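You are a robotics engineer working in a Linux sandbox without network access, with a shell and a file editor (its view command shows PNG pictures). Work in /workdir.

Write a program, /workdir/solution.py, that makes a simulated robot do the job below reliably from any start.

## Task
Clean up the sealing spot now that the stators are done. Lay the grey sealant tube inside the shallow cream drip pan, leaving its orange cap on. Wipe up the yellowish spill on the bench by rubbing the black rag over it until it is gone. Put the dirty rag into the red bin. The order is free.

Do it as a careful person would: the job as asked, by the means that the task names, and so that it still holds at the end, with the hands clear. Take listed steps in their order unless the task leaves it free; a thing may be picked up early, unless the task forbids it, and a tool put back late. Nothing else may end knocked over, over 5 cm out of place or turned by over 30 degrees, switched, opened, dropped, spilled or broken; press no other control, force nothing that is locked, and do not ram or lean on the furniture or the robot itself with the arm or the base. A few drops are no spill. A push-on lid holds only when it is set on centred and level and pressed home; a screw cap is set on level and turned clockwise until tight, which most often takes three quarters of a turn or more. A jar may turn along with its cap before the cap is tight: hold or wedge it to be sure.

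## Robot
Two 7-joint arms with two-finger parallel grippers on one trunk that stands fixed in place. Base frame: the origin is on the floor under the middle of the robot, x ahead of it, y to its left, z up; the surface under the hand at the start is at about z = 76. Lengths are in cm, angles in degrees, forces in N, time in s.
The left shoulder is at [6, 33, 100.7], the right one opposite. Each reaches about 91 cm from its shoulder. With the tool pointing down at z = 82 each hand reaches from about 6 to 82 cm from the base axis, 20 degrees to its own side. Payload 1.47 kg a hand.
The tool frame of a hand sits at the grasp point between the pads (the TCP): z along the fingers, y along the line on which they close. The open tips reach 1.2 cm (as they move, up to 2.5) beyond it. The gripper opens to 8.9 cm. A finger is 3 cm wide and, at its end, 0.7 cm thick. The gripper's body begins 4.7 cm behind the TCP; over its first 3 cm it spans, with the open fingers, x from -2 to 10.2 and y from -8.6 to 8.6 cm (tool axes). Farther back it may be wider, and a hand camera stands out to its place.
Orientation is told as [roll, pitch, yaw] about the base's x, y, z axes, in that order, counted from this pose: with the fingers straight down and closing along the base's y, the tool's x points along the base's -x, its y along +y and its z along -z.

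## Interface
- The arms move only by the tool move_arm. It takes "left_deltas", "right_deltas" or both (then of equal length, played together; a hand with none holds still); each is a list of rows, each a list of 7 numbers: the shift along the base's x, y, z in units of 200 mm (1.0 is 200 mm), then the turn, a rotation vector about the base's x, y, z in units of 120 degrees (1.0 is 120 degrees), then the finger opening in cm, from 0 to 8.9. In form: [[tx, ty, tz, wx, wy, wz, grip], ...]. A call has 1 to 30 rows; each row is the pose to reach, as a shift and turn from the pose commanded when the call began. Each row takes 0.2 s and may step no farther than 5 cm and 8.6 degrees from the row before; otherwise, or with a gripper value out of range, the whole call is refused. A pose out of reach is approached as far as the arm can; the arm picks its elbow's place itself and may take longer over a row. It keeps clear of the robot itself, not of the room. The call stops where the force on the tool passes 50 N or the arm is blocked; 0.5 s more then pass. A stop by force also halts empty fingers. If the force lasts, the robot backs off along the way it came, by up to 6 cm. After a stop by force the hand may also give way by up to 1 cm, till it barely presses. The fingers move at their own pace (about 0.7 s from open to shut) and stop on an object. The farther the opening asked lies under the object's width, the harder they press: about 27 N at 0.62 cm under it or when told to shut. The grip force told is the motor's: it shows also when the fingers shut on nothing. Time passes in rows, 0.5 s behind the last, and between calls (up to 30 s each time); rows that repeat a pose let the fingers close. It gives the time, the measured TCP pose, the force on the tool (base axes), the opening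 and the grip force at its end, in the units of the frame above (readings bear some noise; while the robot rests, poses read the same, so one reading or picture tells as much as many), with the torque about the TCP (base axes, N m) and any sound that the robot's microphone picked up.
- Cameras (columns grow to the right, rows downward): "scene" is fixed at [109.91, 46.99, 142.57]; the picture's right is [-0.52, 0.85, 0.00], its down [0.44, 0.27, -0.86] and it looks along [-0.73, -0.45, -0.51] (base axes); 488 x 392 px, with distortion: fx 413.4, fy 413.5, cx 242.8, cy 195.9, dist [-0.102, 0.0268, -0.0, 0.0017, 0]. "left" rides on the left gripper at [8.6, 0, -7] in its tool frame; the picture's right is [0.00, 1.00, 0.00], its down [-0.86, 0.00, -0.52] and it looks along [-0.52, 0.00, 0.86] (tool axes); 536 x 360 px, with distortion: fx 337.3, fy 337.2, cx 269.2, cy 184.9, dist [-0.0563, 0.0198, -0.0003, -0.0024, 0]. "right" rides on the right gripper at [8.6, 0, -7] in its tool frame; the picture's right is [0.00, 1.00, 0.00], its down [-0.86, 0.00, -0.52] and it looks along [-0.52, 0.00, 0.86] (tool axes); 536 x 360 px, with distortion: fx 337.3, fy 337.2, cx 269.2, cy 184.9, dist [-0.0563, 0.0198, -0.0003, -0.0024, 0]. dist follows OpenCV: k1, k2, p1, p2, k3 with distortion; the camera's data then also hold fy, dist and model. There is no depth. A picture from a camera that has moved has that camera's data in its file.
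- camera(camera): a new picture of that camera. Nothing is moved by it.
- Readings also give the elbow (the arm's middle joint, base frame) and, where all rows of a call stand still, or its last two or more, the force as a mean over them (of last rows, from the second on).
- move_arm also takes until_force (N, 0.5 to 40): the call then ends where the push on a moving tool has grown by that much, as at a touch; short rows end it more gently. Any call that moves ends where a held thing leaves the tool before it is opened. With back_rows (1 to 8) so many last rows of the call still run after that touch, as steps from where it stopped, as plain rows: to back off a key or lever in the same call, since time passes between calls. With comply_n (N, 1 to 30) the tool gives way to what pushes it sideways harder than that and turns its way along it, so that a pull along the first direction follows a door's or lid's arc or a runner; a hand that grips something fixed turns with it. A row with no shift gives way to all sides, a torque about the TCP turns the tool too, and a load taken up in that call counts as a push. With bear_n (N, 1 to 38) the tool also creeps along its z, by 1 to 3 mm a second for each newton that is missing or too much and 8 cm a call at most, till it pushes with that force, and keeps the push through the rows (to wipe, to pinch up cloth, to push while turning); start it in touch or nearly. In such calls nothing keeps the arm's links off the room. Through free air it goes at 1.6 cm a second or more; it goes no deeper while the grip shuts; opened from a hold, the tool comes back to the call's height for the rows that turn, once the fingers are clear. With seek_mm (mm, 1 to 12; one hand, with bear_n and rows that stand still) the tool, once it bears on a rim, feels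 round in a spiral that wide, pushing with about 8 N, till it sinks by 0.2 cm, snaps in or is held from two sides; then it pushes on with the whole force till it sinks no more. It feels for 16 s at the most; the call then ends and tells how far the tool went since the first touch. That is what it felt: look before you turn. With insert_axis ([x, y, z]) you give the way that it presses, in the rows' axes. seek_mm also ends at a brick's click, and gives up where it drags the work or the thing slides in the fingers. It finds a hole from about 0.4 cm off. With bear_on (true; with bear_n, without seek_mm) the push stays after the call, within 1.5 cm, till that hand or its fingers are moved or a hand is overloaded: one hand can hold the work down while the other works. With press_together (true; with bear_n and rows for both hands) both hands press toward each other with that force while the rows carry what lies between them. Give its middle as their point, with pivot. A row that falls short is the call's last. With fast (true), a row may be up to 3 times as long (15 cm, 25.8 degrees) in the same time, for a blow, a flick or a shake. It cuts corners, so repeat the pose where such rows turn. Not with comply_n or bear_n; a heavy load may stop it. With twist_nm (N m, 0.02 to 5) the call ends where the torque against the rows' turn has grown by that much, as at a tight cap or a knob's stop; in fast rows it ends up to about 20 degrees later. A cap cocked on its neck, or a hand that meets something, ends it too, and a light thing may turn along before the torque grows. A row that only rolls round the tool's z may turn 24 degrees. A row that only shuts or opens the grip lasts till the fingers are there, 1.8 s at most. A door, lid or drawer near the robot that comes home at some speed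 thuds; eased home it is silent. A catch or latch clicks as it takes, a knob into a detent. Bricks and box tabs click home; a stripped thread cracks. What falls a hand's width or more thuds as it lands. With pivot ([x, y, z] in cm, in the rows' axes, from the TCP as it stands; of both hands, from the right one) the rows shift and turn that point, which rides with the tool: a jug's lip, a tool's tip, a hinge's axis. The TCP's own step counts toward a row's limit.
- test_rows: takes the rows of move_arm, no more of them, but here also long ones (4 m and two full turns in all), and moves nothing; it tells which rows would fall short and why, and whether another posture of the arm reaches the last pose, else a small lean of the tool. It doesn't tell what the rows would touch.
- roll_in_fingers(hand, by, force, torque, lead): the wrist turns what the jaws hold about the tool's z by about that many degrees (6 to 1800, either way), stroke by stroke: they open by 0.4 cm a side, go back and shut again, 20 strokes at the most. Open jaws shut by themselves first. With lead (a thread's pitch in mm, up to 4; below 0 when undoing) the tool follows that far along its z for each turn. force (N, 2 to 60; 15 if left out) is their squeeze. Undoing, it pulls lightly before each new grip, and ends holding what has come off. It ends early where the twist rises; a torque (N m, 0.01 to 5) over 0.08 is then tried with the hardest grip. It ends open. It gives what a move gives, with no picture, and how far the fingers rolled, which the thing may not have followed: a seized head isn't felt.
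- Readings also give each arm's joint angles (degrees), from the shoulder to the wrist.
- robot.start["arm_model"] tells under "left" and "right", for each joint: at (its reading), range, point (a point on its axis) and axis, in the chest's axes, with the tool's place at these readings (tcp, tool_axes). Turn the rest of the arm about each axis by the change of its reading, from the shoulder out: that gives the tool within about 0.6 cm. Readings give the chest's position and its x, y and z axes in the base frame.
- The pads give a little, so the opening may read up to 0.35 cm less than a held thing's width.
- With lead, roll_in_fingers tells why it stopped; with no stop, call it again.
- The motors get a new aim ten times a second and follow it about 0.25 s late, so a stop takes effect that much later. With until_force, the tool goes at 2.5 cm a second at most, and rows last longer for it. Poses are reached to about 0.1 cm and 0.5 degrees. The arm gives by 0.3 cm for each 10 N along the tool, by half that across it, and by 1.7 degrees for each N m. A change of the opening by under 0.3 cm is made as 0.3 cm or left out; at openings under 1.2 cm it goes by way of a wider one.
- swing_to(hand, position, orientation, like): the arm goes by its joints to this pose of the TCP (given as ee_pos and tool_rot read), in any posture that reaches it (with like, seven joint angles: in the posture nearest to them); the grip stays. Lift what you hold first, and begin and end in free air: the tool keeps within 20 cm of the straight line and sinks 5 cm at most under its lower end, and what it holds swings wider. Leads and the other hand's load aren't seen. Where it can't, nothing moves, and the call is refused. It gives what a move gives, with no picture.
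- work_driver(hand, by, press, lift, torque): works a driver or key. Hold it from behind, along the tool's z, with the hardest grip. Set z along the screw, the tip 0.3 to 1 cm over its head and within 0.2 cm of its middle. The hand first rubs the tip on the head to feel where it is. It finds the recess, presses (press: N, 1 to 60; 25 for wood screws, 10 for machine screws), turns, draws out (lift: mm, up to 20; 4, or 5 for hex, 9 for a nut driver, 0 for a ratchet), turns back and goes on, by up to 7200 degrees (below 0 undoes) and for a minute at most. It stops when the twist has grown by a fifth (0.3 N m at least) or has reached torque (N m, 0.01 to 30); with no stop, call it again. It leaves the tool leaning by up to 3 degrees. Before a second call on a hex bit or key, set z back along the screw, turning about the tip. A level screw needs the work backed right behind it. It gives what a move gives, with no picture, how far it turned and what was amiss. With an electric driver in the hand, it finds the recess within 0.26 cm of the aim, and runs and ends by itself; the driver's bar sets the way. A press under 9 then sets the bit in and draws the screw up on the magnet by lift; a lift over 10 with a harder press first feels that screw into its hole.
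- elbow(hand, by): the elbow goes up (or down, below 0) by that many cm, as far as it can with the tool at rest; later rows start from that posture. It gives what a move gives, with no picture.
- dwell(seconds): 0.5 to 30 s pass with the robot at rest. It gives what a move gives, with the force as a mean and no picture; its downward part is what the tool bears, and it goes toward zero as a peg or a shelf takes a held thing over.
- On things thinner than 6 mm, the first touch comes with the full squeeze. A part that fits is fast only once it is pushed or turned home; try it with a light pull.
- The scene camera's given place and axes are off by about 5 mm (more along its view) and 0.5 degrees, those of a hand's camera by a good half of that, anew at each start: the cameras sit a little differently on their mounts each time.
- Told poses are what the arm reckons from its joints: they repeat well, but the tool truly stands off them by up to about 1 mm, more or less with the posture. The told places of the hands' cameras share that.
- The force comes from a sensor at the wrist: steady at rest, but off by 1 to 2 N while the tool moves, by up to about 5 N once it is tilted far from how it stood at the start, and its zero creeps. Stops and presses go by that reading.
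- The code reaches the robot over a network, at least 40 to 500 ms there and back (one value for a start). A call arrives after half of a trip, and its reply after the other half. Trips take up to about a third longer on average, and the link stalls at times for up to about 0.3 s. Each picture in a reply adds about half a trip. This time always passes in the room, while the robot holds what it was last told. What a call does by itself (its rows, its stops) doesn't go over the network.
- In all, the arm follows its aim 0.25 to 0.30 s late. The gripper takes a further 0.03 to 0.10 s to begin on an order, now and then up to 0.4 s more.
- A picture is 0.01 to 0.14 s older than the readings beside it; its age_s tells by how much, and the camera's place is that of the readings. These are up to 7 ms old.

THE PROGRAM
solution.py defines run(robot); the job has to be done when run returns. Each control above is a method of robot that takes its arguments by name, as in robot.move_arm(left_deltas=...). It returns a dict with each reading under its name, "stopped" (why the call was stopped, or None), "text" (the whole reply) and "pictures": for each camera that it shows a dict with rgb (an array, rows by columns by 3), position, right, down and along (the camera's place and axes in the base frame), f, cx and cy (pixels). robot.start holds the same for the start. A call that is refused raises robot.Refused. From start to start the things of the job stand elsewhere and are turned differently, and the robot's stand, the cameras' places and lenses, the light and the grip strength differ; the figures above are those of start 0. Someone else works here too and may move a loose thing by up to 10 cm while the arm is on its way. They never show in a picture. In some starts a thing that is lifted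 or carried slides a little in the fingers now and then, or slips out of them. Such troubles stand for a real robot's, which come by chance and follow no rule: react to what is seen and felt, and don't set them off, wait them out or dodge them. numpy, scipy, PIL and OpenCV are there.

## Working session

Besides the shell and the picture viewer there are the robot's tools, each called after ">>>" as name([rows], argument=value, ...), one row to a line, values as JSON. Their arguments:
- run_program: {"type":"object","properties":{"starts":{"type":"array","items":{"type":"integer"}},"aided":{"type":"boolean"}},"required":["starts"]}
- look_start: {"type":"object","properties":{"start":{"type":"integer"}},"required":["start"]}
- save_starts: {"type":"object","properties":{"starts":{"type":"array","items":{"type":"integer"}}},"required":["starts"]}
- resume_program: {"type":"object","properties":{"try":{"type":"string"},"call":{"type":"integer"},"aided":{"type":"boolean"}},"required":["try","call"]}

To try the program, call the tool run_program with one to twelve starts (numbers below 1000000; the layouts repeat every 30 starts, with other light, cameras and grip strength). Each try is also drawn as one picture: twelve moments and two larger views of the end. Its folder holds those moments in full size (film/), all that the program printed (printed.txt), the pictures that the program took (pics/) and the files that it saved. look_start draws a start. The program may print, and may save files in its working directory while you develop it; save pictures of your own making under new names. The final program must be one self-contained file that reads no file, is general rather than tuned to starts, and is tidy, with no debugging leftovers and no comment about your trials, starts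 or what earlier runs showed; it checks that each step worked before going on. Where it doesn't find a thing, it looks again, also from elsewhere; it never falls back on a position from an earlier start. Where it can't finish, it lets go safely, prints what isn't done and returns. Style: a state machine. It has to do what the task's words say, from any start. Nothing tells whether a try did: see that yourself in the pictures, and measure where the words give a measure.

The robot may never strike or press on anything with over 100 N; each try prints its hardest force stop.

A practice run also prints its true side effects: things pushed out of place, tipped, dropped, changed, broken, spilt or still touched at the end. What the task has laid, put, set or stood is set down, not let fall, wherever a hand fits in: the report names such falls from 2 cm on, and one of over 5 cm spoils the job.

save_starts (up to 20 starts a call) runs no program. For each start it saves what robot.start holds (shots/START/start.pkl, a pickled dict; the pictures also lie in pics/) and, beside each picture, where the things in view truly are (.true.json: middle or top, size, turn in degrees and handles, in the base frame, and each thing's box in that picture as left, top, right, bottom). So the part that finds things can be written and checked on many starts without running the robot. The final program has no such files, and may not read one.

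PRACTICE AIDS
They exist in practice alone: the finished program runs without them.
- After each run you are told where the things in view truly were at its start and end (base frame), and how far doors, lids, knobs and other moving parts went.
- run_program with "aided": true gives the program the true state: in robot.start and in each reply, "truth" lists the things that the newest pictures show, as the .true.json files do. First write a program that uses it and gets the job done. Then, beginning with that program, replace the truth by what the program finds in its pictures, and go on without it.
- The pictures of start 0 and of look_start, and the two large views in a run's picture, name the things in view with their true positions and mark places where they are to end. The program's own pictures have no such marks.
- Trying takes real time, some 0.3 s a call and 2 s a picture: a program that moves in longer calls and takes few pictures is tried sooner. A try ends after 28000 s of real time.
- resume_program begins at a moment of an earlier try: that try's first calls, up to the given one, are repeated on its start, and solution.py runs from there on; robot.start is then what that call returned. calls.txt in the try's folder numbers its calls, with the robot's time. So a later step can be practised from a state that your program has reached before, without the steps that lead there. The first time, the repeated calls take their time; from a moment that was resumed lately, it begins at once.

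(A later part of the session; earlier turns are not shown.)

>>> run_program(starts=[2012,2013,2014,2015,2016,2017,2018,2019,2020,2021,2022,2023])

```text
start 2012: the program ran to its end; ended at 164 s after 107 calls; force stops 0; side effects: none; picture: runs/024_start2012/film.png
truly, at the start (base frame, cm): sealant tube middle [49.3, -18.0, 77.2], turned 0.0 degrees; drip pan middle [67.7, -9.0, 76.8], turned -89.0 degrees; rag middle [50.0, 1.9, 76.9], its own corners [[42.1, 3.0, 76.1], [43.3, -6.1, 76.6], [58.6, 2.8, 77.0], [56.6, 8.3, 76.0]], 59% lying open; reject bin middle [47.9, 28.3, 79.7], turned -91.0 degrees; nozzle cap middle [56.1, -18.0, 77.8], turned 0.0 degrees; sealed stator middle [49.0, -45.3, 80.2], turned 157.0 degrees; bare stator middle [48.8, -45.6, 77.4], turned -109.0 degrees; test button middle [66.0, 22.0, 81.4], slid to -0.0 (shut 0.0, open 0.4); bare stator middle [60.0, -45.4, 80.2], turned -90.0 degrees; bare stator middle [59.8, -45.6, 77.4], turned -58.0 degrees; grooved block middle [70.0, 8.0, 76.5], turned -90.0 degrees; tester power switch middle [70.8, 27.0, 82.2], turned to -0.0 degrees (shut 0.0, open 50.0)
truly, at the end (base frame, cm): sealant tube middle [67.7, -9.1, 77.5], turned -51.0 degrees; drip pan middle [67.7, -9.0, 76.8], turned -89.0 degrees; rag middle [48.6, 28.1, 77.5], its own corners [[43.7, 27.4, 76.5], [43.7, 24.7, 76.4], [52.5, 24.2, 76.5], [52.3, 32.5, 76.4]], 35% lying open; reject bin middle [47.9, 28.3, 79.7], turned -91.0 degrees; nozzle cap middle [72.0, -14.4, 78.1], turned -51.0 degrees; rubber stamp middle [46.0, 69.0, 79.9], turned -86.0 degrees; solvent spray trigger middle [90.0, 12.1, 98.5], turned to -0.0 degrees (shut 0.0, open 20.0); grooved block middle [70.0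, 8.0, 76.5], turned -90.0 degrees; pad of batch slips middle [47.5, 54.0, 76.4], turned -86.0 degrees; parts brush middle [87.0, -5.0, 77.7], turned -82.0 degrees; solvent spray middle [90.5, 8.5, 89.5], turned -82.0 degrees; wash beaker middle [90.0, -18.0, 80.7], turned -90.0 degrees; test button middle [66.0, 22.0, 81.4], slid to -0.0 (shut 0.0, open 0.4); ink pad middle [63.5, 66.5, 76.8], turned -90.0 degrees; marker pen middle [62.0, 53.5, 76.9], turned -8.0 degrees; tester power switch middle [70.8, 27.0, 82.2], turned to -0.0 degrees (shut 0.0, open 50.0)
truly, parts that move: test button slides from 0 (shut) to 4 (open) mm: -0 at the start, -0 to -0 on the way, -0 at the end; tester power switch turns from 0 (shut) to 50 (open) degrees: -0 at the start, -0 to -0 on the way, -0 at the end; solvent spray trigger turns from 0 (shut) to 20 (open) degrees: -0 at the start, -0 to -0 on the way, -0 at the end; tester lid turns from 0 (shut) to 95 (open) degrees: -0 at the start, -0 to -0 on the way, -0 at the end; contact pad slides from 0 (shut) to 3 (open) mm: -0 at the start, -0 to -0 on the way, -0 at the end; tool drawer slides from 0 (shut) to 300 (open) mm: 0 at the start, 0 to 0 on the way, 0 at the end
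Done: laying the tube in the drip pan
Done: wiping up the spill
Done: putting the rag into the red bin

start 2013: the program ran to its end; ended at 166 s after 104 calls; force stops 0; side effects: none; picture: runs/024_start2013/film.png
truly, at the start (base frame, cm): sealant tube middle [44.3, -18.0, 77.2], turned 0.0 degrees; drip pan middle [62.7, -9.0, 76.8], turned -89.0 degrees; rag middle [45.0, 1.9, 76.9], its own corners [[37.1, 3.0, 76.1], [38.3, -6.1, 76.6], [53.6, 2.8, 77.0], [51.6, 8.3, 76.0]], 59% lying open; reject bin middle [43.8, 22.5, 79.7], turned -95.0 degrees; nozzle cap middle [51.1, -18.0, 77.8], turned 0.0 degrees; sealed stator middle [44.0, -45.3, 80.2], turned 157.0 degrees; bare stator middle [43.8, -45.6, 77.4], turned -109.0 degrees; test button middle [61.0, 22.0, 81.4], slid to -0.0 (shut 0.0, open 0.4); bare stator middle [55.0, -45.4, 80.2], turned -90.0 degrees; bare stator middle [54.8, -45.6, 77.4], turned -58.0 degrees; tester power switch middle [65.8, 27.0, 82.2], turned to -0.0 degrees (shut 0.0, open 50.0); grooved block middle [65.0, 8.0, 76.5], turned -90.0 degrees; tester lid middle [64.2, 36.5, 84.7], turned to -0.0 degrees (shut 0.0, open 95.0); bare stator middle [66.0, -45.5, 80.2], turned 160.0 degrees; sealed stator middle [44.0, -57.5, 80.2], turned -62.0 degrees; contact pad middle [64.5, 36.5, 83.7], slid to -0.0 (shut 0.0, open 0.3)
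truly, at the end (base frame, cm): sealant tube middle [62.3, -8.2, 77.5], turned -54.0 degrees; drip pan middle [62.7, -9.0, 76.8], turned -89.0 degrees; rag middle [44.2, 21.2, 77.8], its own corners [[41.7, 19.3, 76.9], [40.2, 16.5, 76.4], [47.0, 20.6, 76.4], [47.2, 24.9, 76.4]], 25% lying open; reject bin middle [43.8, 22.5, 79.7], turned -95.0 degrees; nozzle cap middle [66.4, -13.8, 78.1], turned -54.0 degrees; rubber stamp middle [41.0, 69.0, 79.9], turned -86.0 degrees; pad of batch slips middle [42.5, 54.0, 76.4], turned -86.0 degrees; grooved block middle [65.0, 8.0, 76.5], turned -90.0 degrees; parts brush middle [82.0, -5.0, 77.7], turned -82.0 degrees; solvent spray middle [85.5, 8.5, 89.5], turned -82.0 degrees; wash beaker middle [85.0, -18.0, 80.7], turned -90.0 degrees; ink pad middle [58.5, 66.5, 76.8], turned -90.0 degrees; test button middle [61.0, 22.0, 81.4], slid to -0.0 (shut 0.0, open 0.4); marker pen middle [57.0, 53.5, 76.9], turned -8.0 degrees; tester power switch middle [65.8, 27.0, 82.2], turned to -0.0 degrees (shut 0.0, open 50.0)
truly, parts that move: test button slides from 0 (shut) to 4 (open) mm: -0 at the start, -0 to -0 on the way, -0 at the end; tester power switch turns from 0 (shut) to 50 (open) degrees: -0 at the start, -0 to -0 on the way, -0 at the end; tester lid turns from 0 (shut) to 95 (open) degrees: -0 at the start, -0 to -0 on the way, -0 at the end; contact pad slides from 0 (shut) to 3 (open) mm: -0 at the start, -0 to -0 on the way, -0 at the end; tool drawer slides from 0 (shut) to 300 (open) mm: 0 at the start, 0 to 0 on the way, 0 at the end
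Done: laying the tube in the drip pan
Done: wiping up the spill
Done: putting the rag into the red bin

start 2014: the program ran to its end; ended at 155 s after 104 calls; force stops 0; side effects: none; picture: runs/024_start2014/film.png
truly, at the start (base frame, cm): sealant tube middle [44.3, -18.0, 77.2], turned 0.0 degrees; drip pan middle [62.7, -9.0, 76.8], turned -89.0 degrees; rag middle [45.0, 1.9, 76.9], its own corners [[37.1, 3.0, 76.1], [38.3, -6.1, 76.6], [53.6, 2.8, 77.0], [51.6, 8.3, 76.0]], 59% lying open; reject bin middle [45.0, 23.3, 79.7], turned 88.0 degrees; nozzle cap middle [51.1, -18.0, 77.8], turned 0.0 degrees; sealed stator middle [44.0, -45.3, 80.2], turned 157.0 degrees; test button middle [61.0, 22.0, 81.4], slid to -0.0 (shut 0.0, open 0.4); bare stator middle [43.8, -45.6, 77.4], turned -109.0 degrees; bare stator middle [55.0, -45.4, 80.2], turned -90.0 degrees; bare stator middle [54.8, -45.6, 77.4], turned -58.0 degrees; grooved block middle [65.0, 8.0, 76.5], turned -90.0 degrees; tester power switch middle [65.8, 27.0, 82.2], turned to -0.0 degrees (shut 0.0, open 50.0)
truly, at the end (base frame, cm): sealant tube middle [62.5, -9.1, 77.5], turned -53.0 degrees; drip pan middle [62.7, -9.0, 76.8], turned -89.0 degrees; rag middle [46.6, 23.2, 77.5], its own corners [[42.1, 21.3, 76.4], [42.2, 19.3, 77.1], [49.8, 22.5, 76.6], [49.8, 28.7, 76.4]], 35% lying open; reject bin middle [45.0, 23.3, 79.7], turned 88.0 degrees; nozzle cap middle [66.7, -14.6, 78.1], turned -53.0 degrees; rubber stamp middle [41.0, 69.0, 79.9], turned -86.0 degrees; solvent spray trigger middle [85.0, 12.1, 98.5], turned to -0.0 degrees (shut 0.0, open 20.0); pad of batch slips middle [42.5, 54.0, 76.4], turned -86.0 degrees; grooved block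 middle [65.0, 8.0, 76.5], turned -90.0 degrees; parts brush middle [82.0, -5.0, 77.7], turned -82.0 degrees; solvent spray middle [85.5, 8.5, 89.5], turned -82.0 degrees; wash beaker middle [85.0, -18.0, 80.7], turned -90.0 degrees; ink pad middle [58.5, 66.5, 76.8], turned -90.0 degrees; marker pen middle [57.0, 53.5, 76.9], turned -8.0 degrees; test button middle [61.0, 22.0, 81.4], slid to -0.0 (shut 0.0, open 0.4); tester power switch middle [65.8, 27.0, 82.2], turned to -0.0 degrees (shut 0.0, open 50.0)
truly, parts that move: test button slides from 0 (shut) to 4 (open) mm: -0 at the start, -0 to -0 on the way, -0 at the end; tester power switch turns from 0 (shut) to 50 (open) degrees: -0 at the start, -0 to -0 on the way, -0 at the end; solvent spray trigger turns from 0 (shut) to 20 (open) degrees: -0 at the start, -0 to -0 on the way, -0 at the end; tester lid turns from 0 (shut) to 95 (open) degrees: -0 at the start, -0 to -0 on the way, -0 at the end; contact pad slides from 0 (shut) to 3 (open) mm: -0 at the start, -0 to -0 on the way, -0 at the end; tool drawer slides from 0 (shut) to 300 (open) mm: 0 at the start, 0 to 0 on the way, 0 at the end
Done: laying the tube in the drip pan
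Done: wiping up the spill
Done: putting the rag into the red bin

start 2015: the program ran to its end; ended at 169 s after 106 calls; force stops 0; side effects: none; picture: runs/024_start2015/film.png
truly, at the start (base frame, cm): sealant tube middle [44.3, -13.0, 77.2], turned 0.0 degrees; drip pan middle [62.7, -4.0, 76.8], turned -89.0 degrees; rag middle [45.0, 6.9, 76.9], its own corners [[37.1, 8.0, 76.1], [38.3, -1.1, 76.6], [53.6, 7.8, 77.0], [51.6, 13.3, 76.0]], 59% lying open; reject bin middle [42.0, 28.5, 79.7], turned 98.0 degrees; sealed stator middle [44.0, -40.3, 80.2], turned 157.0 degrees; nozzle cap middle [51.1, -13.0, 77.8], turned 0.0 degrees; bare stator middle [55.0, -40.4, 80.2], turned -90.0 degrees; bare stator middle [43.8, -40.6, 77.4], turned -109.0 degrees; bare stator middle [54.8, -40.6, 77.4], turned -58.0 degrees; test button middle [61.0, 27.0, 81.4], slid to -0.0 (shut 0.0, open 0.4); bare stator middle [66.0, -40.5, 80.2], turned 160.0 degrees; sealed stator middle [44.0, -52.5, 80.2], turned -62.0 degrees; sealed stator middle [54.9, -52.4, 80.2], turned -28.0 degrees; bare stator middle [65.8, -40.5, 77.4], turned -7.0 degrees; bare stator middle [43.8, -52.6, 77.4], turned 28.0 degrees; upper stator tray middle [60.4, -52.5, 80.5], turned -90.0 degrees
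truly, at the end (base frame, cm): sealant tube middle [62.6, -3.7, 77.5], turned -51.0 degrees; drip pan middle [62.7, -4.0, 76.8], turned -89.0 degrees; rag middle [42.3, 28.7, 77.5], its own corners [[37.3, 27.4, 76.4], [39.9, 21.9, 76.5], [47.1, 29.3, 76.4], [43.9, 34.3, 76.4]], 34% lying open; reject bin middle [42.0, 28.5, 79.7], turned 98.0 degrees; nozzle cap middle [66.9, -9.0, 78.1], turned -51.0 degrees; rubber stamp middle [41.0, 74.0, 79.9], turned -86.0 degrees; pad of batch slips middle [42.5, 59.0, 76.4], turned -86.0 degrees; grooved block middle [65.0, 13.0, 76.5], turned -90.0 degrees; parts brush middle [82.0, 0.0, 77.7], turned -82.0 degrees; solvent spray middle [85.5, 13.5, 89.5], turned -82.0 degrees; wash beaker middle [85.0, -13.0, 80.7], turned -90.0 degrees; marker pen middle [57.0, 58.5, 76.9], turned -8.0 degrees; test button middle [61.0, 27.0, 81.4], slid to -0.0 (shut 0.0, open 0.4); ink pad middle [58.5, 71.5, 76.8], turned -90.0 degrees; tester lid middle [64.2, 41.5, 84.7], turned to -0.0 degrees (shut 0.0, open 95.0); contact pad middle [64.5, 41.5, 83.7], slid to -0.0 (shut 0.0, open 0.3)
truly, parts that move: test button slides from 0 (shut) to 4 (open) mm: -0 at the start, -0 to -0 on the way, -0 at the end; tester lid turns from 0 (shut) to 95 (open) degrees: -0 at the start, -0 to -0 on the way, -0 at the end; contact pad slides from 0 (shut) to 3 (open) mm: -0 at the start, -0 to -0 on the way, -0 at the end; tester power switch turns from 0 (shut) to 50 (open) degrees: -0 at the start, -0 to -0 on the way, -0 at the end
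Done: laying the tube in the drip pan
Done: wiping up the spill
Done: putting the rag into the red bin

start 2016: the program ran to its end; ended at 178 s after 109 calls; force stops 0; side effects: none; picture: runs/024_start2016/film.png
truly, at the start (base frame, cm): sealant tube middle [49.3, -18.0, 77.2], turned 0.0 degrees; drip pan middle [67.7, -9.0, 76.8], turned -89.0 degrees; rag middle [50.0, 1.9, 76.9], its own corners [[42.1, 3.0, 76.1], [43.3, -6.1, 76.6], [58.6, 2.8, 77.0], [56.6, 8.3, 76.0]], 59% lying open; reject bin middle [50.4, 30.0, 79.7], turned -88.0 degrees; test button middle [66.0, 22.0, 81.4], slid to -0.0 (shut 0.0, open 0.4); nozzle cap middle [56.1, -18.0, 77.8], turned 0.0 degrees
truly, at the end (base frame, cm): sealant tube middle [67.6, -9.0, 77.5], turned -54.0 degrees; drip pan middle [67.8, -9.0, 76.8], turned -88.0 degrees; rag middle [51.6, 32.0, 77.6], its own corners [[48.3, 30.7, 76.4], [50.3, 26.4, 76.4], [56.7, 31.9, 76.7], [52.2, 36.5, 76.4]], 27% lying open; reject bin middle [50.4, 30.0, 79.7], turned -88.0 degrees; nozzle cap middle [71.6, -14.6, 78.1], turned -54.0 degrees; rubber stamp middle [46.0, 69.0, 79.9], turned -86.0 degrees; solvent spray trigger middle [90.0, 12.1, 98.5], turned to -0.0 degrees (shut 0.0, open 20.0); grooved block middle [70.0, 8.0, 76.5], turned -90.0 degrees; pad of batch slips middle [47.5, 54.0, 76.4], turned -86.0 degrees; parts brush middle [87.0, -5.0, 77.7], turned -82.0 degrees; solvent spray middle [90.5, 8.5, 89.5], turned -82.0 degrees; wash beaker middle [90.0, -18.0, 80.7], turned -90.0 degrees; test button middle [66.0, 22.0, 81.4], slid to -0.0 (shut 0.0, open 0.4); ink pad middle [63.5, 66.5, 76.8], turned -90.0 degrees; marker pen middle [62.0, 53.5, 76.9],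 turned -8.0 degrees; tester power switch middle [70.8, 27.0, 82.2], turned to -0.0 degrees (shut 0.0, open 50.0)
truly, parts that move: test button slides from 0 (shut) to 4 (open) mm: -0 at the start, -0 to -0 on the way, -0 at the end; solvent spray trigger turns from 0 (shut) to 20 (open) degrees: -0 at the start, -0 to -0 on the way, -0 at the end; tester power switch turns from 0 (shut) to 50 (open) degrees: -0 at the start, -0 to -0 on the way, -0 at the end; tester lid turns from 0 (shut) to 95 (open) degrees: -0 at the start, -0 to -0 on the way, -0 at the end; contact pad slides from 0 (shut) to 3 (open) mm: -0 at the start, -0 to -0 on the way, -0 at the end; tool drawer slides from 0 (shut) to 300 (open) mm: 0 at the start, 0 to 0 on the way, 0 at the end
Done: laying the tube in the drip pan
Done: wiping up the spill
Done: putting the rag into the red bin

start 2017: the program ran to its end; ended at 187 s after 109 calls; force stops 0; side effects: none; picture: runs/024_start2017/film.png
truly, at the start (base frame, cm): sealant tube middle [39.3, -23.0, 77.2], turned 0.0 degrees; drip pan middle [57.7, -14.0, 76.8], turned -89.0 degrees; rag middle [40.0, -3.1, 76.9], its own corners [[32.1, -2.0, 76.1], [33.3, -11.1, 76.6], [48.6, -2.2, 77.0], [46.6, 3.3, 76.0]], 59% lying open; reject bin middle [38.7, 27.3, 79.7], turned -105.0 degrees; nozzle cap middle [46.1, -23.0, 77.8], turned 0.0 degrees; sealed stator middle [39.0, -50.2, 80.2], turned 157.0 degrees; bare stator middle [50.0, -50.4, 80.2], turned -90.0 degrees; bare stator middle [38.8, -50.6, 77.4], turned -109.0 degrees; bare stator middle [49.8, -50.6, 77.4], turned -58.0 degrees; bare stator middle [61.0, -50.5, 80.2], turned 160.0 degrees; test button middle [56.0, 17.0, 81.4],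 slid to -0.0 (shut 0.0, open 0.4); bare stator middle [60.8, -50.5, 77.4], turned -7.0 degrees
truly, at the end (base frame, cm): sealant tube middle [58.0, -13.8, 77.5], turned -53.0 degrees; drip pan middle [57.7, -14.0, 76.8], turned -89.0 degrees; rag middle [40.3, 27.6, 77.7], its own corners [[36.6, 27.0, 76.6], [38.0, 24.1, 76.4], [46.0, 25.5, 76.6], [43.7, 32.9, 76.4]], 29% lying open; reject bin middle [38.7, 27.3, 79.7], turned -105.0 degrees; nozzle cap middle [62.1, -19.3, 78.1], turned -53.0 degrees; rubber stamp middle [36.0, 64.0, 79.9], turned -86.0 degrees; solvent spray trigger middle [80.0, 7.1, 98.5], turned to -0.0 degrees (shut 0.0, open 20.0); grooved block middle [60.0, 3.0, 76.5], turned -90.0 degrees; pad of batch slips middle [37.5, 49.0, 76.4], turned -86.0 degrees; ink pad middle [53.5, 61.5, 76.8], turned -90.0 degrees; parts brush middle [77.0, -10.0, 77.7], turned -82.0 degrees; solvent spray middle [80.5, 3.5, 89.5], turned -82.0 degrees; wash beaker middle [80.0, -23.0, 80.7], turned -90.0 degrees; marker pen middle [52.0, 48.5, 76.9], turned -8.0 degrees; test button middle [56.0, 17.0, 81.4], slid to -0.0 (shut 0.0, open 0.4); tester power switch middle [60.8, 22.0, 82.2], turned to -0.0 degrees (shut 0.0, open 50.0)
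truly, parts that move: test button slides from 0 (shut) to 4 (open) mm: -0 at the start, -0 to -0 on the way, -0 at the end; solvent spray trigger turns from 0 (shut) to 20 (open) degrees: -0 at the start, -0 to -0 on the way, -0 at the end; tester power switch turns from 0 (shut) to 50 (open) degrees: -0 at the start, -0 to -0 on the way, -0 at the end; tester lid turns from 0 (shut) to 95 (open) degrees: -0 at the start, -0 to -0 on the way, -0 at the end; contact pad slides from 0 (shut) to 3 (open) mm: -0 at the start, -0 to -0 on the way, -0 at the end
Done: laying the tube in the drip pan
Done: wiping up the spill
Done: putting the rag into the red bin

start 2018: the program ran to its end; ended at 184 s after 116 calls; force stops 0; side effects: none; picture: runs/024_start2018/film.png
truly, at the start (base frame, cm): sealant tube middle [44.3, -13.0, 77.2], turned 0.0 degrees; drip pan middle [62.7, -4.0, 76.8], turned -89.0 degrees; rag middle [45.0, 6.9, 76.9], its own corners [[37.1, 8.0, 76.1], [38.3, -1.1, 76.6], [53.6, 7.8, 77.0], [51.6, 13.3, 76.0]], 59% lying open; reject bin middle [46.1, 26.1, 79.7], turned -91.0 degrees; nozzle cap middle [51.1, -13.0, 77.8], turned 0.0 degrees; sealed stator middle [44.0, -40.3, 80.2], turned 157.0 degrees; bare stator middle [43.8, -40.6, 77.4], turned -109.0 degrees; bare stator middle [55.0, -40.4, 80.2], turned -90.0 degrees; bare stator middle [54.8, -40.6, 77.4], turned -58.0 degrees; bare stator middle [66.0, -40.5, 80.2], turned 160.0 degrees; sealed stator middle [44.0, -52.5, 80.2], turned -62.0 degrees; test button middle [61.0, 27.0, 81.4], slid to -0.0 (shut 0.0, open 0.4); bare stator middle [65.8, -40.5, 77.4], turned -7.0 degrees; bare stator middle [43.8, -52.6, 77.4], turned 28.0 degrees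; sealed stator middle [54.9, -52.4, 80.2], turned -28.0 degrees
truly, at the end (base frame, cm): sealant tube middle [62.6, -3.7, 77.5], turned -52.0 degrees; drip pan middle [62.7, -4.0, 76.8], turned -89.0 degrees; rag middle [46.7, 28.0, 77.7], its own corners [[45.5, 24.0, 76.5], [47.1, 22.8, 76.4], [49.9, 29.9, 76.5], [44.4, 32.9, 76.4]], 26% lying open; reject bin middle [46.1, 26.1, 79.7], turned -91.0 degrees; nozzle cap middle [66.8, -9.1, 78.1], turned -52.0 degrees; rubber stamp middle [41.0, 74.0, 79.9], turned -86.0 degrees; solvent spray trigger middle [85.0, 17.1, 98.5], turned to -0.0 degrees (shut 0.0, open 20.0); pad of batch slips middle [42.5, 59.0, 76.4], turned -86.0 degrees; grooved block middle [65.0, 13.0, 76.5], turned -90.0 degrees; parts brush middle [82.0, 0.0, 77.7], turned -82.0 degrees; solvent spray middle [85.5, 13.5, 89.5], turned -82.0 degrees; wash beaker middle [85.0, -13.0, 80.7], turned -90.0 degrees; marker pen middle [57.0, 58.5, 76.9], turned -8.0 degrees; test button middle [61.0, 27.0, 81.4], slid to -0.0 (shut 0.0, open 0.4); ink pad middle [58.5, 71.5, 76.8], turned -90.0 degrees; tester lid middle [64.2, 41.5, 84.7], turned to -0.0 degrees (shut 0.0, open 95.0)
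truly, parts that move: test button slides from 0 (shut) to 4 (open) mm: -0 at the start, -0 to -0 on the way, -0 at the end; tester lid turns from 0 (shut) to 95 (open) degrees: -0 at the start, -0 to -0 on the way, -0 at the end; contact pad slides from 0 (shut) to 3 (open) mm: -0 at the start, -0 to -0 on the way, -0 at the end; solvent spray trigger turns from 0 (shut) to 20 (open) degrees: -0 at the start, -0 to -0 on the way, -0 at the end; tester power switch turns from 0 (shut) to 50 (open) degrees: -0 at the start, -0 to -0 on the way, -0 at the end; tool drawer slides from 0 (shut) to 300 (open) mm: 0 at the start, 0 to 0 on the way, 0 at the end
Done: laying the tube in the drip pan
Done: wiping up the spill
Done: putting the rag into the red bin

start 2019: the program ran to its end; ended at 262 s after 212 calls; force stops 0; side effects: none; picture: runs/024_start2019/film.png
truly, at the start (base frame, cm): sealant tube middle [39.3, -23.0, 77.2], turned 0.0 degrees; drip pan middle [57.7, -14.0, 76.8], turned -89.0 degrees; rag middle [40.0, -3.1, 76.9], its own corners [[32.1, -2.0, 76.1], [33.3, -11.1, 76.6], [48.6, -2.2, 77.0], [46.6, 3.3, 76.0]], 59% lying open; reject bin middle [38.7, 17.6, 79.7], turned 94.0 degrees; nozzle cap middle [46.1, -23.0, 77.8], turned 0.0 degrees; test button middle [56.0, 17.0, 81.4], slid to -0.0 (shut 0.0, open 0.4); tester power switch middle [60.8, 22.0, 82.2], turned to -0.0 degrees (shut 0.0, open 50.0); sealed stator middle [39.0, -50.2, 80.2], turned 157.0 degrees; grooved block middle [60.0, 3.0, 76.5], turned -90.0 degrees; tester lid middle [59.2, 31.5, 84.7], turned to -0.0 degrees (shut 0.0, open 95.0); bare stator middle [50.0, -50.4, 80.2], turned -90.0 degrees; bare stator middle [38.8, -50.6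, 77.4], turned -109.0 degrees; contact pad middle [59.5, 31.5, 83.7], slid to -0.0 (shut 0.0, open 0.3); bare stator middle [49.8, -50.6, 77.4], turned -58.0 degrees; insulation tester middle [63.0, 26.0, 82.7], turned -90.0 degrees; solvent spray trigger middle [80.0, 7.1, 98.5], turned to -0.0 degrees (shut 0.0, open 20.0)
truly, at the end (base frame, cm): sealant tube middle [57.7, -14.8, 77.5], turned -52.0 degrees; drip pan middle [57.8, -14.0, 76.8], turned -89.0 degrees; rag middle [40.2, 17.8, 77.7], its own corners [[35.5, 14.2, 77.3], [40.8, 11.2, 76.4], [46.1, 20.3, 76.4], [40.1, 23.9, 76.4]], 32% lying open; reject bin middle [38.7, 17.6, 79.7], turned 94.0 degrees; nozzle cap middle [62.0, -20.3, 78.1], turned -52.0 degrees; rubber stamp middle [36.0, 64.0, 79.9], turned -86.0 degrees; solvent spray trigger middle [80.0, 7.1, 98.5], turned to -0.0 degrees (shut 0.0, open 20.0); pad of batch slips middle [37.5, 49.0, 76.4], turned -86.0 degrees; grooved block middle [60.0, 3.0, 76.5], turned -90.0 degrees; ink pad middle [53.5, 61.5, 76.8], turned -90.0 degrees; parts brush middle [77.0, -10.0, 77.7], turned -82.0 degrees; solvent spray middle [80.5, 3.5, 89.5], turned -82.0 degrees; wash beaker middle [80.0, -23.0, 80.7], turned -90.0 degrees; marker pen middle [52.0, 48.5, 76.9], turned -8.0 degrees; test button middle [56.0, 17.0, 81.4], slid to -0.0 (shut 0.0, open 0.4)
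truly, parts that move: test button slides from 0 (shut) to 4 (open) mm: -0 at the start, -0 to -0 on the way, -0 at the end; tester power switch turns from 0 (shut) to 50 (open) degrees: -0 at the start, -0 to -0 on the way, -0 at the end; tester lid turns from 0 (shut) to 95 (open) degrees: -0 at the start, -0 to -0 on the way, -0 at the end; contact pad slides from 0 (shut) to 3 (open) mm: -0 at the start, -0 to -0 on the way, -0 at the end; solvent spray trigger turns from 0 (shut) to 20 (open) degrees: -0 at the start, -0 to -0 on the way, -0 at the end; tool drawer slides from 0 (shut) to 300 (open) mm: 0 at the start, 0 to 0 on the way, 0 at the end
TAKE_TUBE: the tube is not in the hand
TAKE_TUBE: stopped in row 3 (right hand): the held thing left the tool; the commanded pose is now the measured one
TAKE_TUBE: stopped in row 3 (right hand): the held thing left the tool; the commanded pose is now the measured one
Done: laying the tube in the drip pan
Done: wiping up the spill
Done: putting the rag into the red bin

start 2020: the program ran to its end; ended at 168 s after 109 calls; force stops 0; side effects: none; picture: runs/024_start2020/film.png
truly, at the start (base frame, cm): sealant tube middle [39.3, -18.0, 77.2], turned 0.0 degrees; drip pan middle [57.7, -9.0, 76.8], turned -89.0 degrees; rag middle [40.0, 1.9, 76.9], its own corners [[32.1, 3.0, 76.1], [33.3, -6.1, 76.6], [48.6, 2.8, 77.0], [46.6, 8.3, 76.0]], 59% lying open; reject bin middle [38.6, 27.8, 79.7], turned -105.0 degrees; test button middle [56.0, 22.0, 81.4], slid to -0.0 (shut 0.0, open 0.4); sealed stator middle [39.0, -45.2, 80.2], turned 157.0 degrees; nozzle cap middle [46.1, -18.0, 77.8], turned 0.0 degrees; grooved block middle [60.0, 8.0, 76.5], turned -90.0 degrees; bare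 stator middle [50.0, -45.4, 80.2], turned -90.0 degrees; bare stator middle [38.8, -45.6, 77.4], turned -109.0 degrees; tester power switch middle [60.8, 27.0, 82.2], turned to -0.0 degrees (shut 0.0, open 50.0); bare stator middle [49.8, -45.6, 77.4], turned -58.0 degrees; solvent spray trigger middle [80.0, 12.1, 98.5], turned to -0.0 degrees (shut 0.0, open 20.0); tester lid middle [59.2, 36.5, 84.7], turned to -0.0 degrees (shut 0.0, open 95.0); sealed stator middle [39.0, -57.5, 80.2], turned -62.0 degrees; contact pad middle [59.5, 36.5, 83.7], slid to -0.0 (shut 0.0, open 0.3)
truly, at the end (base frame, cm): sealant tube middle [57.8, -8.7, 77.5], turned -52.0 degrees; drip pan middle [57.7, -9.0, 76.8], turned -89.0 degrees; rag middle [39.9, 28.8, 77.6], its own corners [[34.7, 25.3, 77.1], [38.4, 22.6, 76.4], [45.2, 31.4, 76.4], [40.8, 33.9, 76.6]], 30% lying open; reject bin middle [38.6, 27.8, 79.7], turned -105.0 degrees; nozzle cap middle [62.0, -14.1, 78.1], turned -52.0 degrees; rubber stamp middle [36.0, 69.0, 79.9], turned -86.0 degrees; solvent spray trigger middle [80.0, 12.1, 98.5], turned to -0.0 degrees (shut 0.0, open 20.0); pad of batch slips middle [37.5, 54.0, 76.4], turned -86.0 degrees; grooved block middle [60.0, 8.0, 76.5], turned -90.0 degrees; parts brush middle [77.0, -5.0, 77.7], turned -82.0 degrees; ink pad middle [53.5, 66.5, 76.8], turned -90.0 degrees; marker pen middle [52.0, 53.5, 76.9], turned -8.0 degrees; solvent spray middle [80.5, 8.5, 89.5], turned -82.0 degrees; wash beaker middle [80.0, -18.0, 80.7], turned -90.0 degrees; test button middle [56.0, 22.0, 81.4], slid to -0.0 (shut 0.0, open 0.4); tester lid middle [59.2, 36.5, 84.7], turned to -0.0 degrees (shut 0.0, open 95.0)
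truly, parts that move: test button slides from 0 (shut) to 4 (open) mm: -0 at the start, -0 to -0 on the way, -0 at the end; tester power switch turns from 0 (shut) to 50 (open) degrees: -0 at the start, -0 to -0 on the way, -0 at the end; solvent spray trigger turns from 0 (shut) to 20 (open) degrees: -0 at the start, -0 to -0 on the way, -0 at the end; tester lid turns from 0 (shut) to 95 (open) degrees: -0 at the start, -0 to -0 on the way, -0 at the end; contact pad slides from 0 (shut) to 3 (open) mm: -0 at the start, -0 to -0 on the way, -0 at the end
Done: laying the tube in the drip pan
Done: wiping up the spill
Done: putting the rag into the red bin

start 2021: the program ran to its end; ended at 208 s after 104 calls; force stops 0; side effects: none; picture: runs/024_start2021/film.png
truly, at the start (base frame, cm): sealant tube middle [39.3, -23.0, 77.2], turned 0.0 degrees; drip pan middle [57.7, -14.0, 76.8], turned -89.0 degrees; rag middle [40.0, -3.1, 76.9], its own corners [[32.1, -2.0, 76.1], [33.3, -11.1, 76.6], [48.6, -2.2, 77.0], [46.6, 3.3, 76.0]], 59% lying open; reject bin middle [39.1, 18.7, 79.7], turned 86.0 degrees; nozzle cap middle [46.1, -23.0, 77.8], turned 0.0 degrees; sealed stator middle [39.0, -50.2, 80.2], turned 157.0 degrees; test button middle [56.0, 17.0, 81.4], slid to -0.0 (shut 0.0, open 0.4); bare stator middle [38.8, -50.6, 77.4], turned -109.0 degrees; bare stator middle [50.0, -50.4, 80.2], turned -90.0 degrees; grooved block middle [60.0, 3.0, 76.5], turned -90.0 degrees; tester power switch middle [60.8, 22.0, 82.2], turned to -0.0 degrees (shut 0.0, open 50.0); bare stator middle [49.8, -50.6, 77.4], turned -58.0 degrees
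truly, at the end (base frame, cm): sealant tube middle [57.9, -13.7, 77.5], turned -52.0 degrees; drip pan middle [57.7, -14.0, 76.8], turned -89.0 degrees; rag middle [39.3, 18.2, 77.7], its own corners [[34.7, 16.2, 76.8], [38.8, 11.4, 76.5], [44.0, 18.3, 76.5], [41.0, 23.2, 76.4]], 31% lying open; reject bin middle [39.1, 18.7, 79.7], turned 86.0 degrees; nozzle cap middle [62.1, -19.1, 78.1], turned -52.0 degrees; rubber stamp middle [36.0, 64.0, 79.9], turned -86.0 degrees; grooved block middle [60.0, 3.0, 76.5], turned -90.0 degrees; pad of batch slips middle [37.5, 49.0, 76.4], turned -86.0 degrees; ink pad middle [53.5, 61.5, 76.8], turned -90.0 degrees; parts brush middle [77.0, -10.0, 77.7], turned -82.0 degrees; solvent spray middle [80.5, 3.5, 89.5], turned -82.0 degrees; wash beaker middle [80.0, -23.0, 80.7], turned -90.0 degrees; marker pen middle [52.0, 48.5, 76.9], turned -8.0 degrees; test button middle [56.0, 17.0, 81.4], slid to -0.0 (shut 0.0, open 0.4); tester power switch middle [60.8, 22.0, 82.2], turned to -0.0 degrees (shut 0.0, open 50.0)
truly, parts that move: test button slides from 0 (shut) to 4 (open) mm: -0 at the start, -0 to -0 on the way, -0 at the end; tester power switch turns from 0 (shut) to 50 (open) degrees: -0 at the start, -0 to -0 on the way, -0 at the end; tester lid turns from 0 (shut) to 95 (open) degrees: -0 at the start, -0 to -0 on the way, -0 at the end; contact pad slides from 0 (shut) to 3 (open) mm: -0 at the start, -0 to -0 on the way, -0 at the end
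Done: laying the tube in the drip pan
Done: wiping up the spill
Done: putting the rag into the red bin

start 2022: the program ran to its end; ended at 202 s after 118 calls; force stops 0; side effects: none; picture: runs/024_start2022/film.png
truly, at the start (base frame, cm): sealant tube middle [44.3, -18.0, 77.2], turned 0.0 degrees; drip pan middle [62.8, -9.0, 76.8], turned -88.0 degrees; rag middle [45.0, 1.9, 76.9], its own corners [[37.1, 3.0, 76.1], [38.3, -6.1, 76.6], [53.6, 2.8, 77.0], [51.6, 8.3, 76.0]], 59% lying open; reject bin middle [44.2, 32.4, 79.7], turned 83.0 degrees; nozzle cap middle [51.1, -18.0, 77.8], turned 0.0 degrees; test button middle [61.0, 22.0, 81.4], slid to -0.0 (shut 0.0, open 0.4); sealed stator middle [44.0, -45.2, 80.2], turned 157.0 degrees
truly, at the end (base frame, cm): sealant tube middle [62.7, -8.9, 77.5], turned -52.0 degrees; drip pan middle [62.7, -9.0, 76.8], turned -88.0 degrees; rag middle [45.6, 33.8, 77.6], its own corners [[41.2, 31.9, 78.1], [44.0, 28.6, 76.4], [50.8, 31.9, 76.5], [46.5, 38.0, 76.4]], 30% lying open; reject bin middle [44.2, 32.4, 79.7], turned 83.0 degrees; nozzle cap middle [67.0, -14.3, 78.1], turned -52.0 degrees; rubber stamp middle [41.0, 69.0, 79.9], turned -86.0 degrees; solvent spray trigger middle [85.0, 12.1, 98.5], turned to -0.0 degrees (shut 0.0, open 20.0); pad of batch slips middle [42.5, 54.0, 76.4], turned -86.0 degrees; grooved block middle [65.0, 8.0, 76.5], turned -90.0 degrees; parts brush middle [82.0, -5.0, 77.7], turned -82.0 degrees; solvent spray middle [85.5, 8.5, 89.5], turned -82.0 degrees; wash beaker middle [85.0, -18.0, 80.7], turned -90.0 degrees; ink pad middle [58.5, 66.5, 76.8], turned -90.0 degrees; marker pen middle [57.0, 53.5, 76.9], turned -8.0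 degrees; test button middle [61.0, 22.0, 81.4], slid to -0.0 (shut 0.0, open 0.4); tester power switch middle [65.8, 27.0, 82.2], turned to -0.0 degrees (shut 0.0, open 50.0)
truly, parts that move: test button slides from 0 (shut) to 4 (open) mm: -0 at the start, -0 to -0 on the way, -0 at the end; solvent spray trigger turns from 0 (shut) to 20 (open) degrees: -0 at the start, -0 to -0 on the way, -0 at the end; tester power switch turns from 0 (shut) to 50 (open) degrees: -0 at the start, -0 to -0 on the way, -0 at the end; tester lid turns from 0 (shut) to 95 (open) degrees: -0 at the start, -0 to -0 on the way, -0 at the end; contact pad slides from 0 (shut) to 3 (open) mm: -0 at the start, -0 to -0 on the way, -0 at the end; tool drawer slides from 0 (shut) to 300 (open) mm: 0 at the start, 0 to 0 on the way, 0 at the end
Done: laying the tube in the drip pan
Done: wiping up the spill
Done: putting the rag into the red bin

start 2023: the program ran to its end; ended at 194 s after 110 calls; force stops 0; side effects: none; picture: runs/024_start2023/film.png
truly, at the start (base frame, cm): sealant tube middle [49.3, -18.0, 77.2], turned 0.0 degrees; drip pan middle [67.7, -9.0, 76.8], turned -89.0 degrees; rag middle [50.0, 1.9, 76.9], its own corners [[42.1, 3.0, 76.1], [43.3, -6.1, 76.6], [58.6, 2.8, 77.0], [56.6, 8.3, 76.0]], 59% lying open; reject bin middle [51.0, 33.2, 79.7], turned 91.0 degrees; test button middle [66.0, 22.0, 81.4], slid to -0.0 (shut 0.0, open 0.4); nozzle cap middle [56.1, -18.0, 77.8], turned 0.0 degrees; sealed stator middle [49.0, -45.3, 80.2], turned 157.0 degrees
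truly, at the end (base frame, cm): sealant tube middle [67.8, -8.8, 77.5], turned -51.0 degrees; drip pan middle [67.7, -9.0, 76.8], turned -89.0 degrees; rag middle [52.7, 33.8, 77.6], its own corners [[52.0, 31.4, 76.9], [52.5, 28.3, 76.4], [55.0, 33.0, 76.4], [54.7, 37.5, 76.4]], 25% lying open; reject bin middle [51.0, 33.2, 79.7], turned 91.0 degrees; nozzle cap middle [72.1, -14.2, 78.1], turned -51.0 degrees; rubber stamp middle [46.0, 69.0, 79.9], turned -86.0 degrees; solvent spray trigger middle [90.0, 12.1, 98.5], turned to -0.0 degrees (shut 0.0, open 20.0); grooved block middle [70.0, 8.0, 76.5], turned -90.0 degrees; pad of batch slips middle [47.5, 54.0, 76.4], turned -86.0 degrees; parts brush middle [87.0, -5.0, 77.7], turned -82.0 degrees; solvent spray middle [90.5, 8.5, 89.5], turned -82.0 degrees; wash beaker middle [90.0, -18.0, 80.7], turned -90.0 degrees; test button middle [66.0, 22.0, 81.4], slid to -0.0 (shut 0.0, open 0.4); ink pad middle [63.5, 66.5, 76.8], turned -90.0 degrees; marker pen middle [62.0, 53.5, 76.9], turned -8.0 degrees; tester power switch middle [70.8, 27.0, 82.2], turned to -0.0 degrees (shut 0.0, open 50.0)
truly, parts that move: test button slides from 0 (shut) to 4 (open) mm: -0 at the start, -0 to -0 on the way, -0 at the end; solvent spray trigger turns from 0 (shut) to 20 (open) degrees: -0 at the start, -0 to -0 on the way, -0 at the end; tester power switch turns from 0 (shut) to 50 (open) degrees: -0 at the start, -0 to -0 on the way, -0 at the end; tester lid turns from 0 (shut) to 95 (open) degrees: -0 at the start, -0 to -0 on the way, -0 at the end; contact pad slides from 0 (shut) to 3 (open) mm: -0 at the start, -0 to -0 on the way, -0 at the end; tool drawer slides from 0 (shut) to 300 (open) mm: 0 at the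 start, 0 to 0 on the way, 0 at the end
Done: laying the tube in the drip pan
Done: wiping up the spill
Done: putting the rag into the red bin
```

```bash
cd /workdir && python3 spillpics.py 'runs/024_*' && cat runs/024_start2019/calls.txt | cut -c1-200 | head -150
```

```text
1 4.3 s move_arm
2 8.6 s swing_to
3 8.7 s camera
4 9.3 s test_rows
5 10.8 s move_arm
6 10.9 s camera
7 11.4 s camera
8 13.5 s move_arm
9 13.6 s camera
10 14.7 s move_arm
11 14.8 s camera
12 15.1 s camera
13 16.4 s dwell
14 16.4 s camera
15 17.4 s move_arm
16 18.8 s move_arm
17 19.9 s move_arm
18 21.7 s move_arm
19 22.9 s move_arm
20 23.9 s move_arm
21 25.6 s move_arm
22 25.9 s test_rows
23 27.7 s move_arm
24 27.8 s camera
25 28.4 s test_rows
26 30.0 s move_arm
27 30.1 s camera
28 30.7 s camera
29 33.3 s move_arm
30 33.4 s camera
31 34.5 s move_arm
32 34.6 s camera
33 34.9 s camera
34 36.2 s dwell
35 36.3 s camera
36 37.2 s move_arm
37 38.6 s move_arm
38 40.0 s move_arm
39 41.1 s dwell
40 43.8 s move_arm
41 44.9 s move_arm
42 46.5 s move_arm
43 47.5 s move_arm
44 49.1 s swing_to
45 49.2 s test_rows
46 51.0 s move_arm
47 51.1 s camera
48 51.7 s test_rows
49 53.5 s move_arm
50 53.6 s camera
51 54.2 s camera
52 56.6 s move_arm
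53 56.7 s camera
54 57.8 s move_arm
55 57.9 s camera
56 58.2 s camera
57 59.4 s dwell
58 59.5 s camera
59 60.5 s move_arm
60 61.9 s move_arm
61 63.2 s move_arm
62 63.2 s camera
63 64.5 s move_arm
64 65.5 s dwell
65 67.4 s move_arm
66 68.4 s move_arm
67 69.8 s move_arm
68 70.9 s move_arm
69 72.4 s swing_to
70 72.5 s test_rows
71 74.3 s move_arm
72 74.4 s camera
73 74.9 s test_rows
74 76.8 s move_arm
75 76.9 s camera
76 77.4 s camera
77 79.6 s move_arm
78 79.8 s camera
79 80.9 s move_arm
80 81.0 s camera
81 81.2 s camera
82 82.5 s dwell
83 82.6 s camera
84 83.6 s move_arm
85 85.1 s move_arm
86 86.8 s move_arm
87 86.9 s camera
88 88.2 s move_arm
89 89.3 s dwell
90 91.2 s move_arm
91 92.4 s move_arm
92 93.8 s move_arm
93 95.1 s move_arm
94 96.5 s swing_to
95 96.6 s test_rows
96 98.5 s move_arm
97 98.6 s camera
98 99.1 s test_rows
99 101.0 s move_arm
100 101.0 s camera
101 101.6 s camera
102 103.8 s move_arm
103 103.9 s camera
104 105.0 s move_arm
105 105.1 s camera
106 105.4 s camera
107 106.6 s dwell
108 106.7 s camera
109 107.7 s move_arm
110 109.1 s move_arm
111 110.9 s move_arm
112 111.0 s camera
113 112.3 s move_arm
114 113.4 s dwell
115 113.5 s camera
116 113.6 s camera
117 113.9 s camera
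118 114.5 s test_rows
119 117.1 s move_arm
120 117.2 s camera
121 117.5 s camera
122 117.7 s camera
123 118.0 s camera
124 118.2 s test_rows
125 120.7 s move_arm
126 120.8 s camera
127 121.0 s camera
128 123.7 s move_arm
129 123.8 s camera
130 124.1 s camera
131 125.8 s move_arm
132 127.2 s move_arm
133 128.2 s move_arm
134 129.9 s move_arm
135 130.0 s test_rows
136 132.6 s move_arm
137 132.7 s camera
138 133.2 s camera
139 133.5 s test_rows
140 135.7 s move_arm
141 135.8 s camera
142 136.0 s camera
143 136.2 s camera
144 136.4 s test_rows
145 139.0 s move_arm
146 139.1 s camera
147 142.1 s move_arm
148 142.2 s camera
149 145.6 s move_arm
150 145.7 s camera
```

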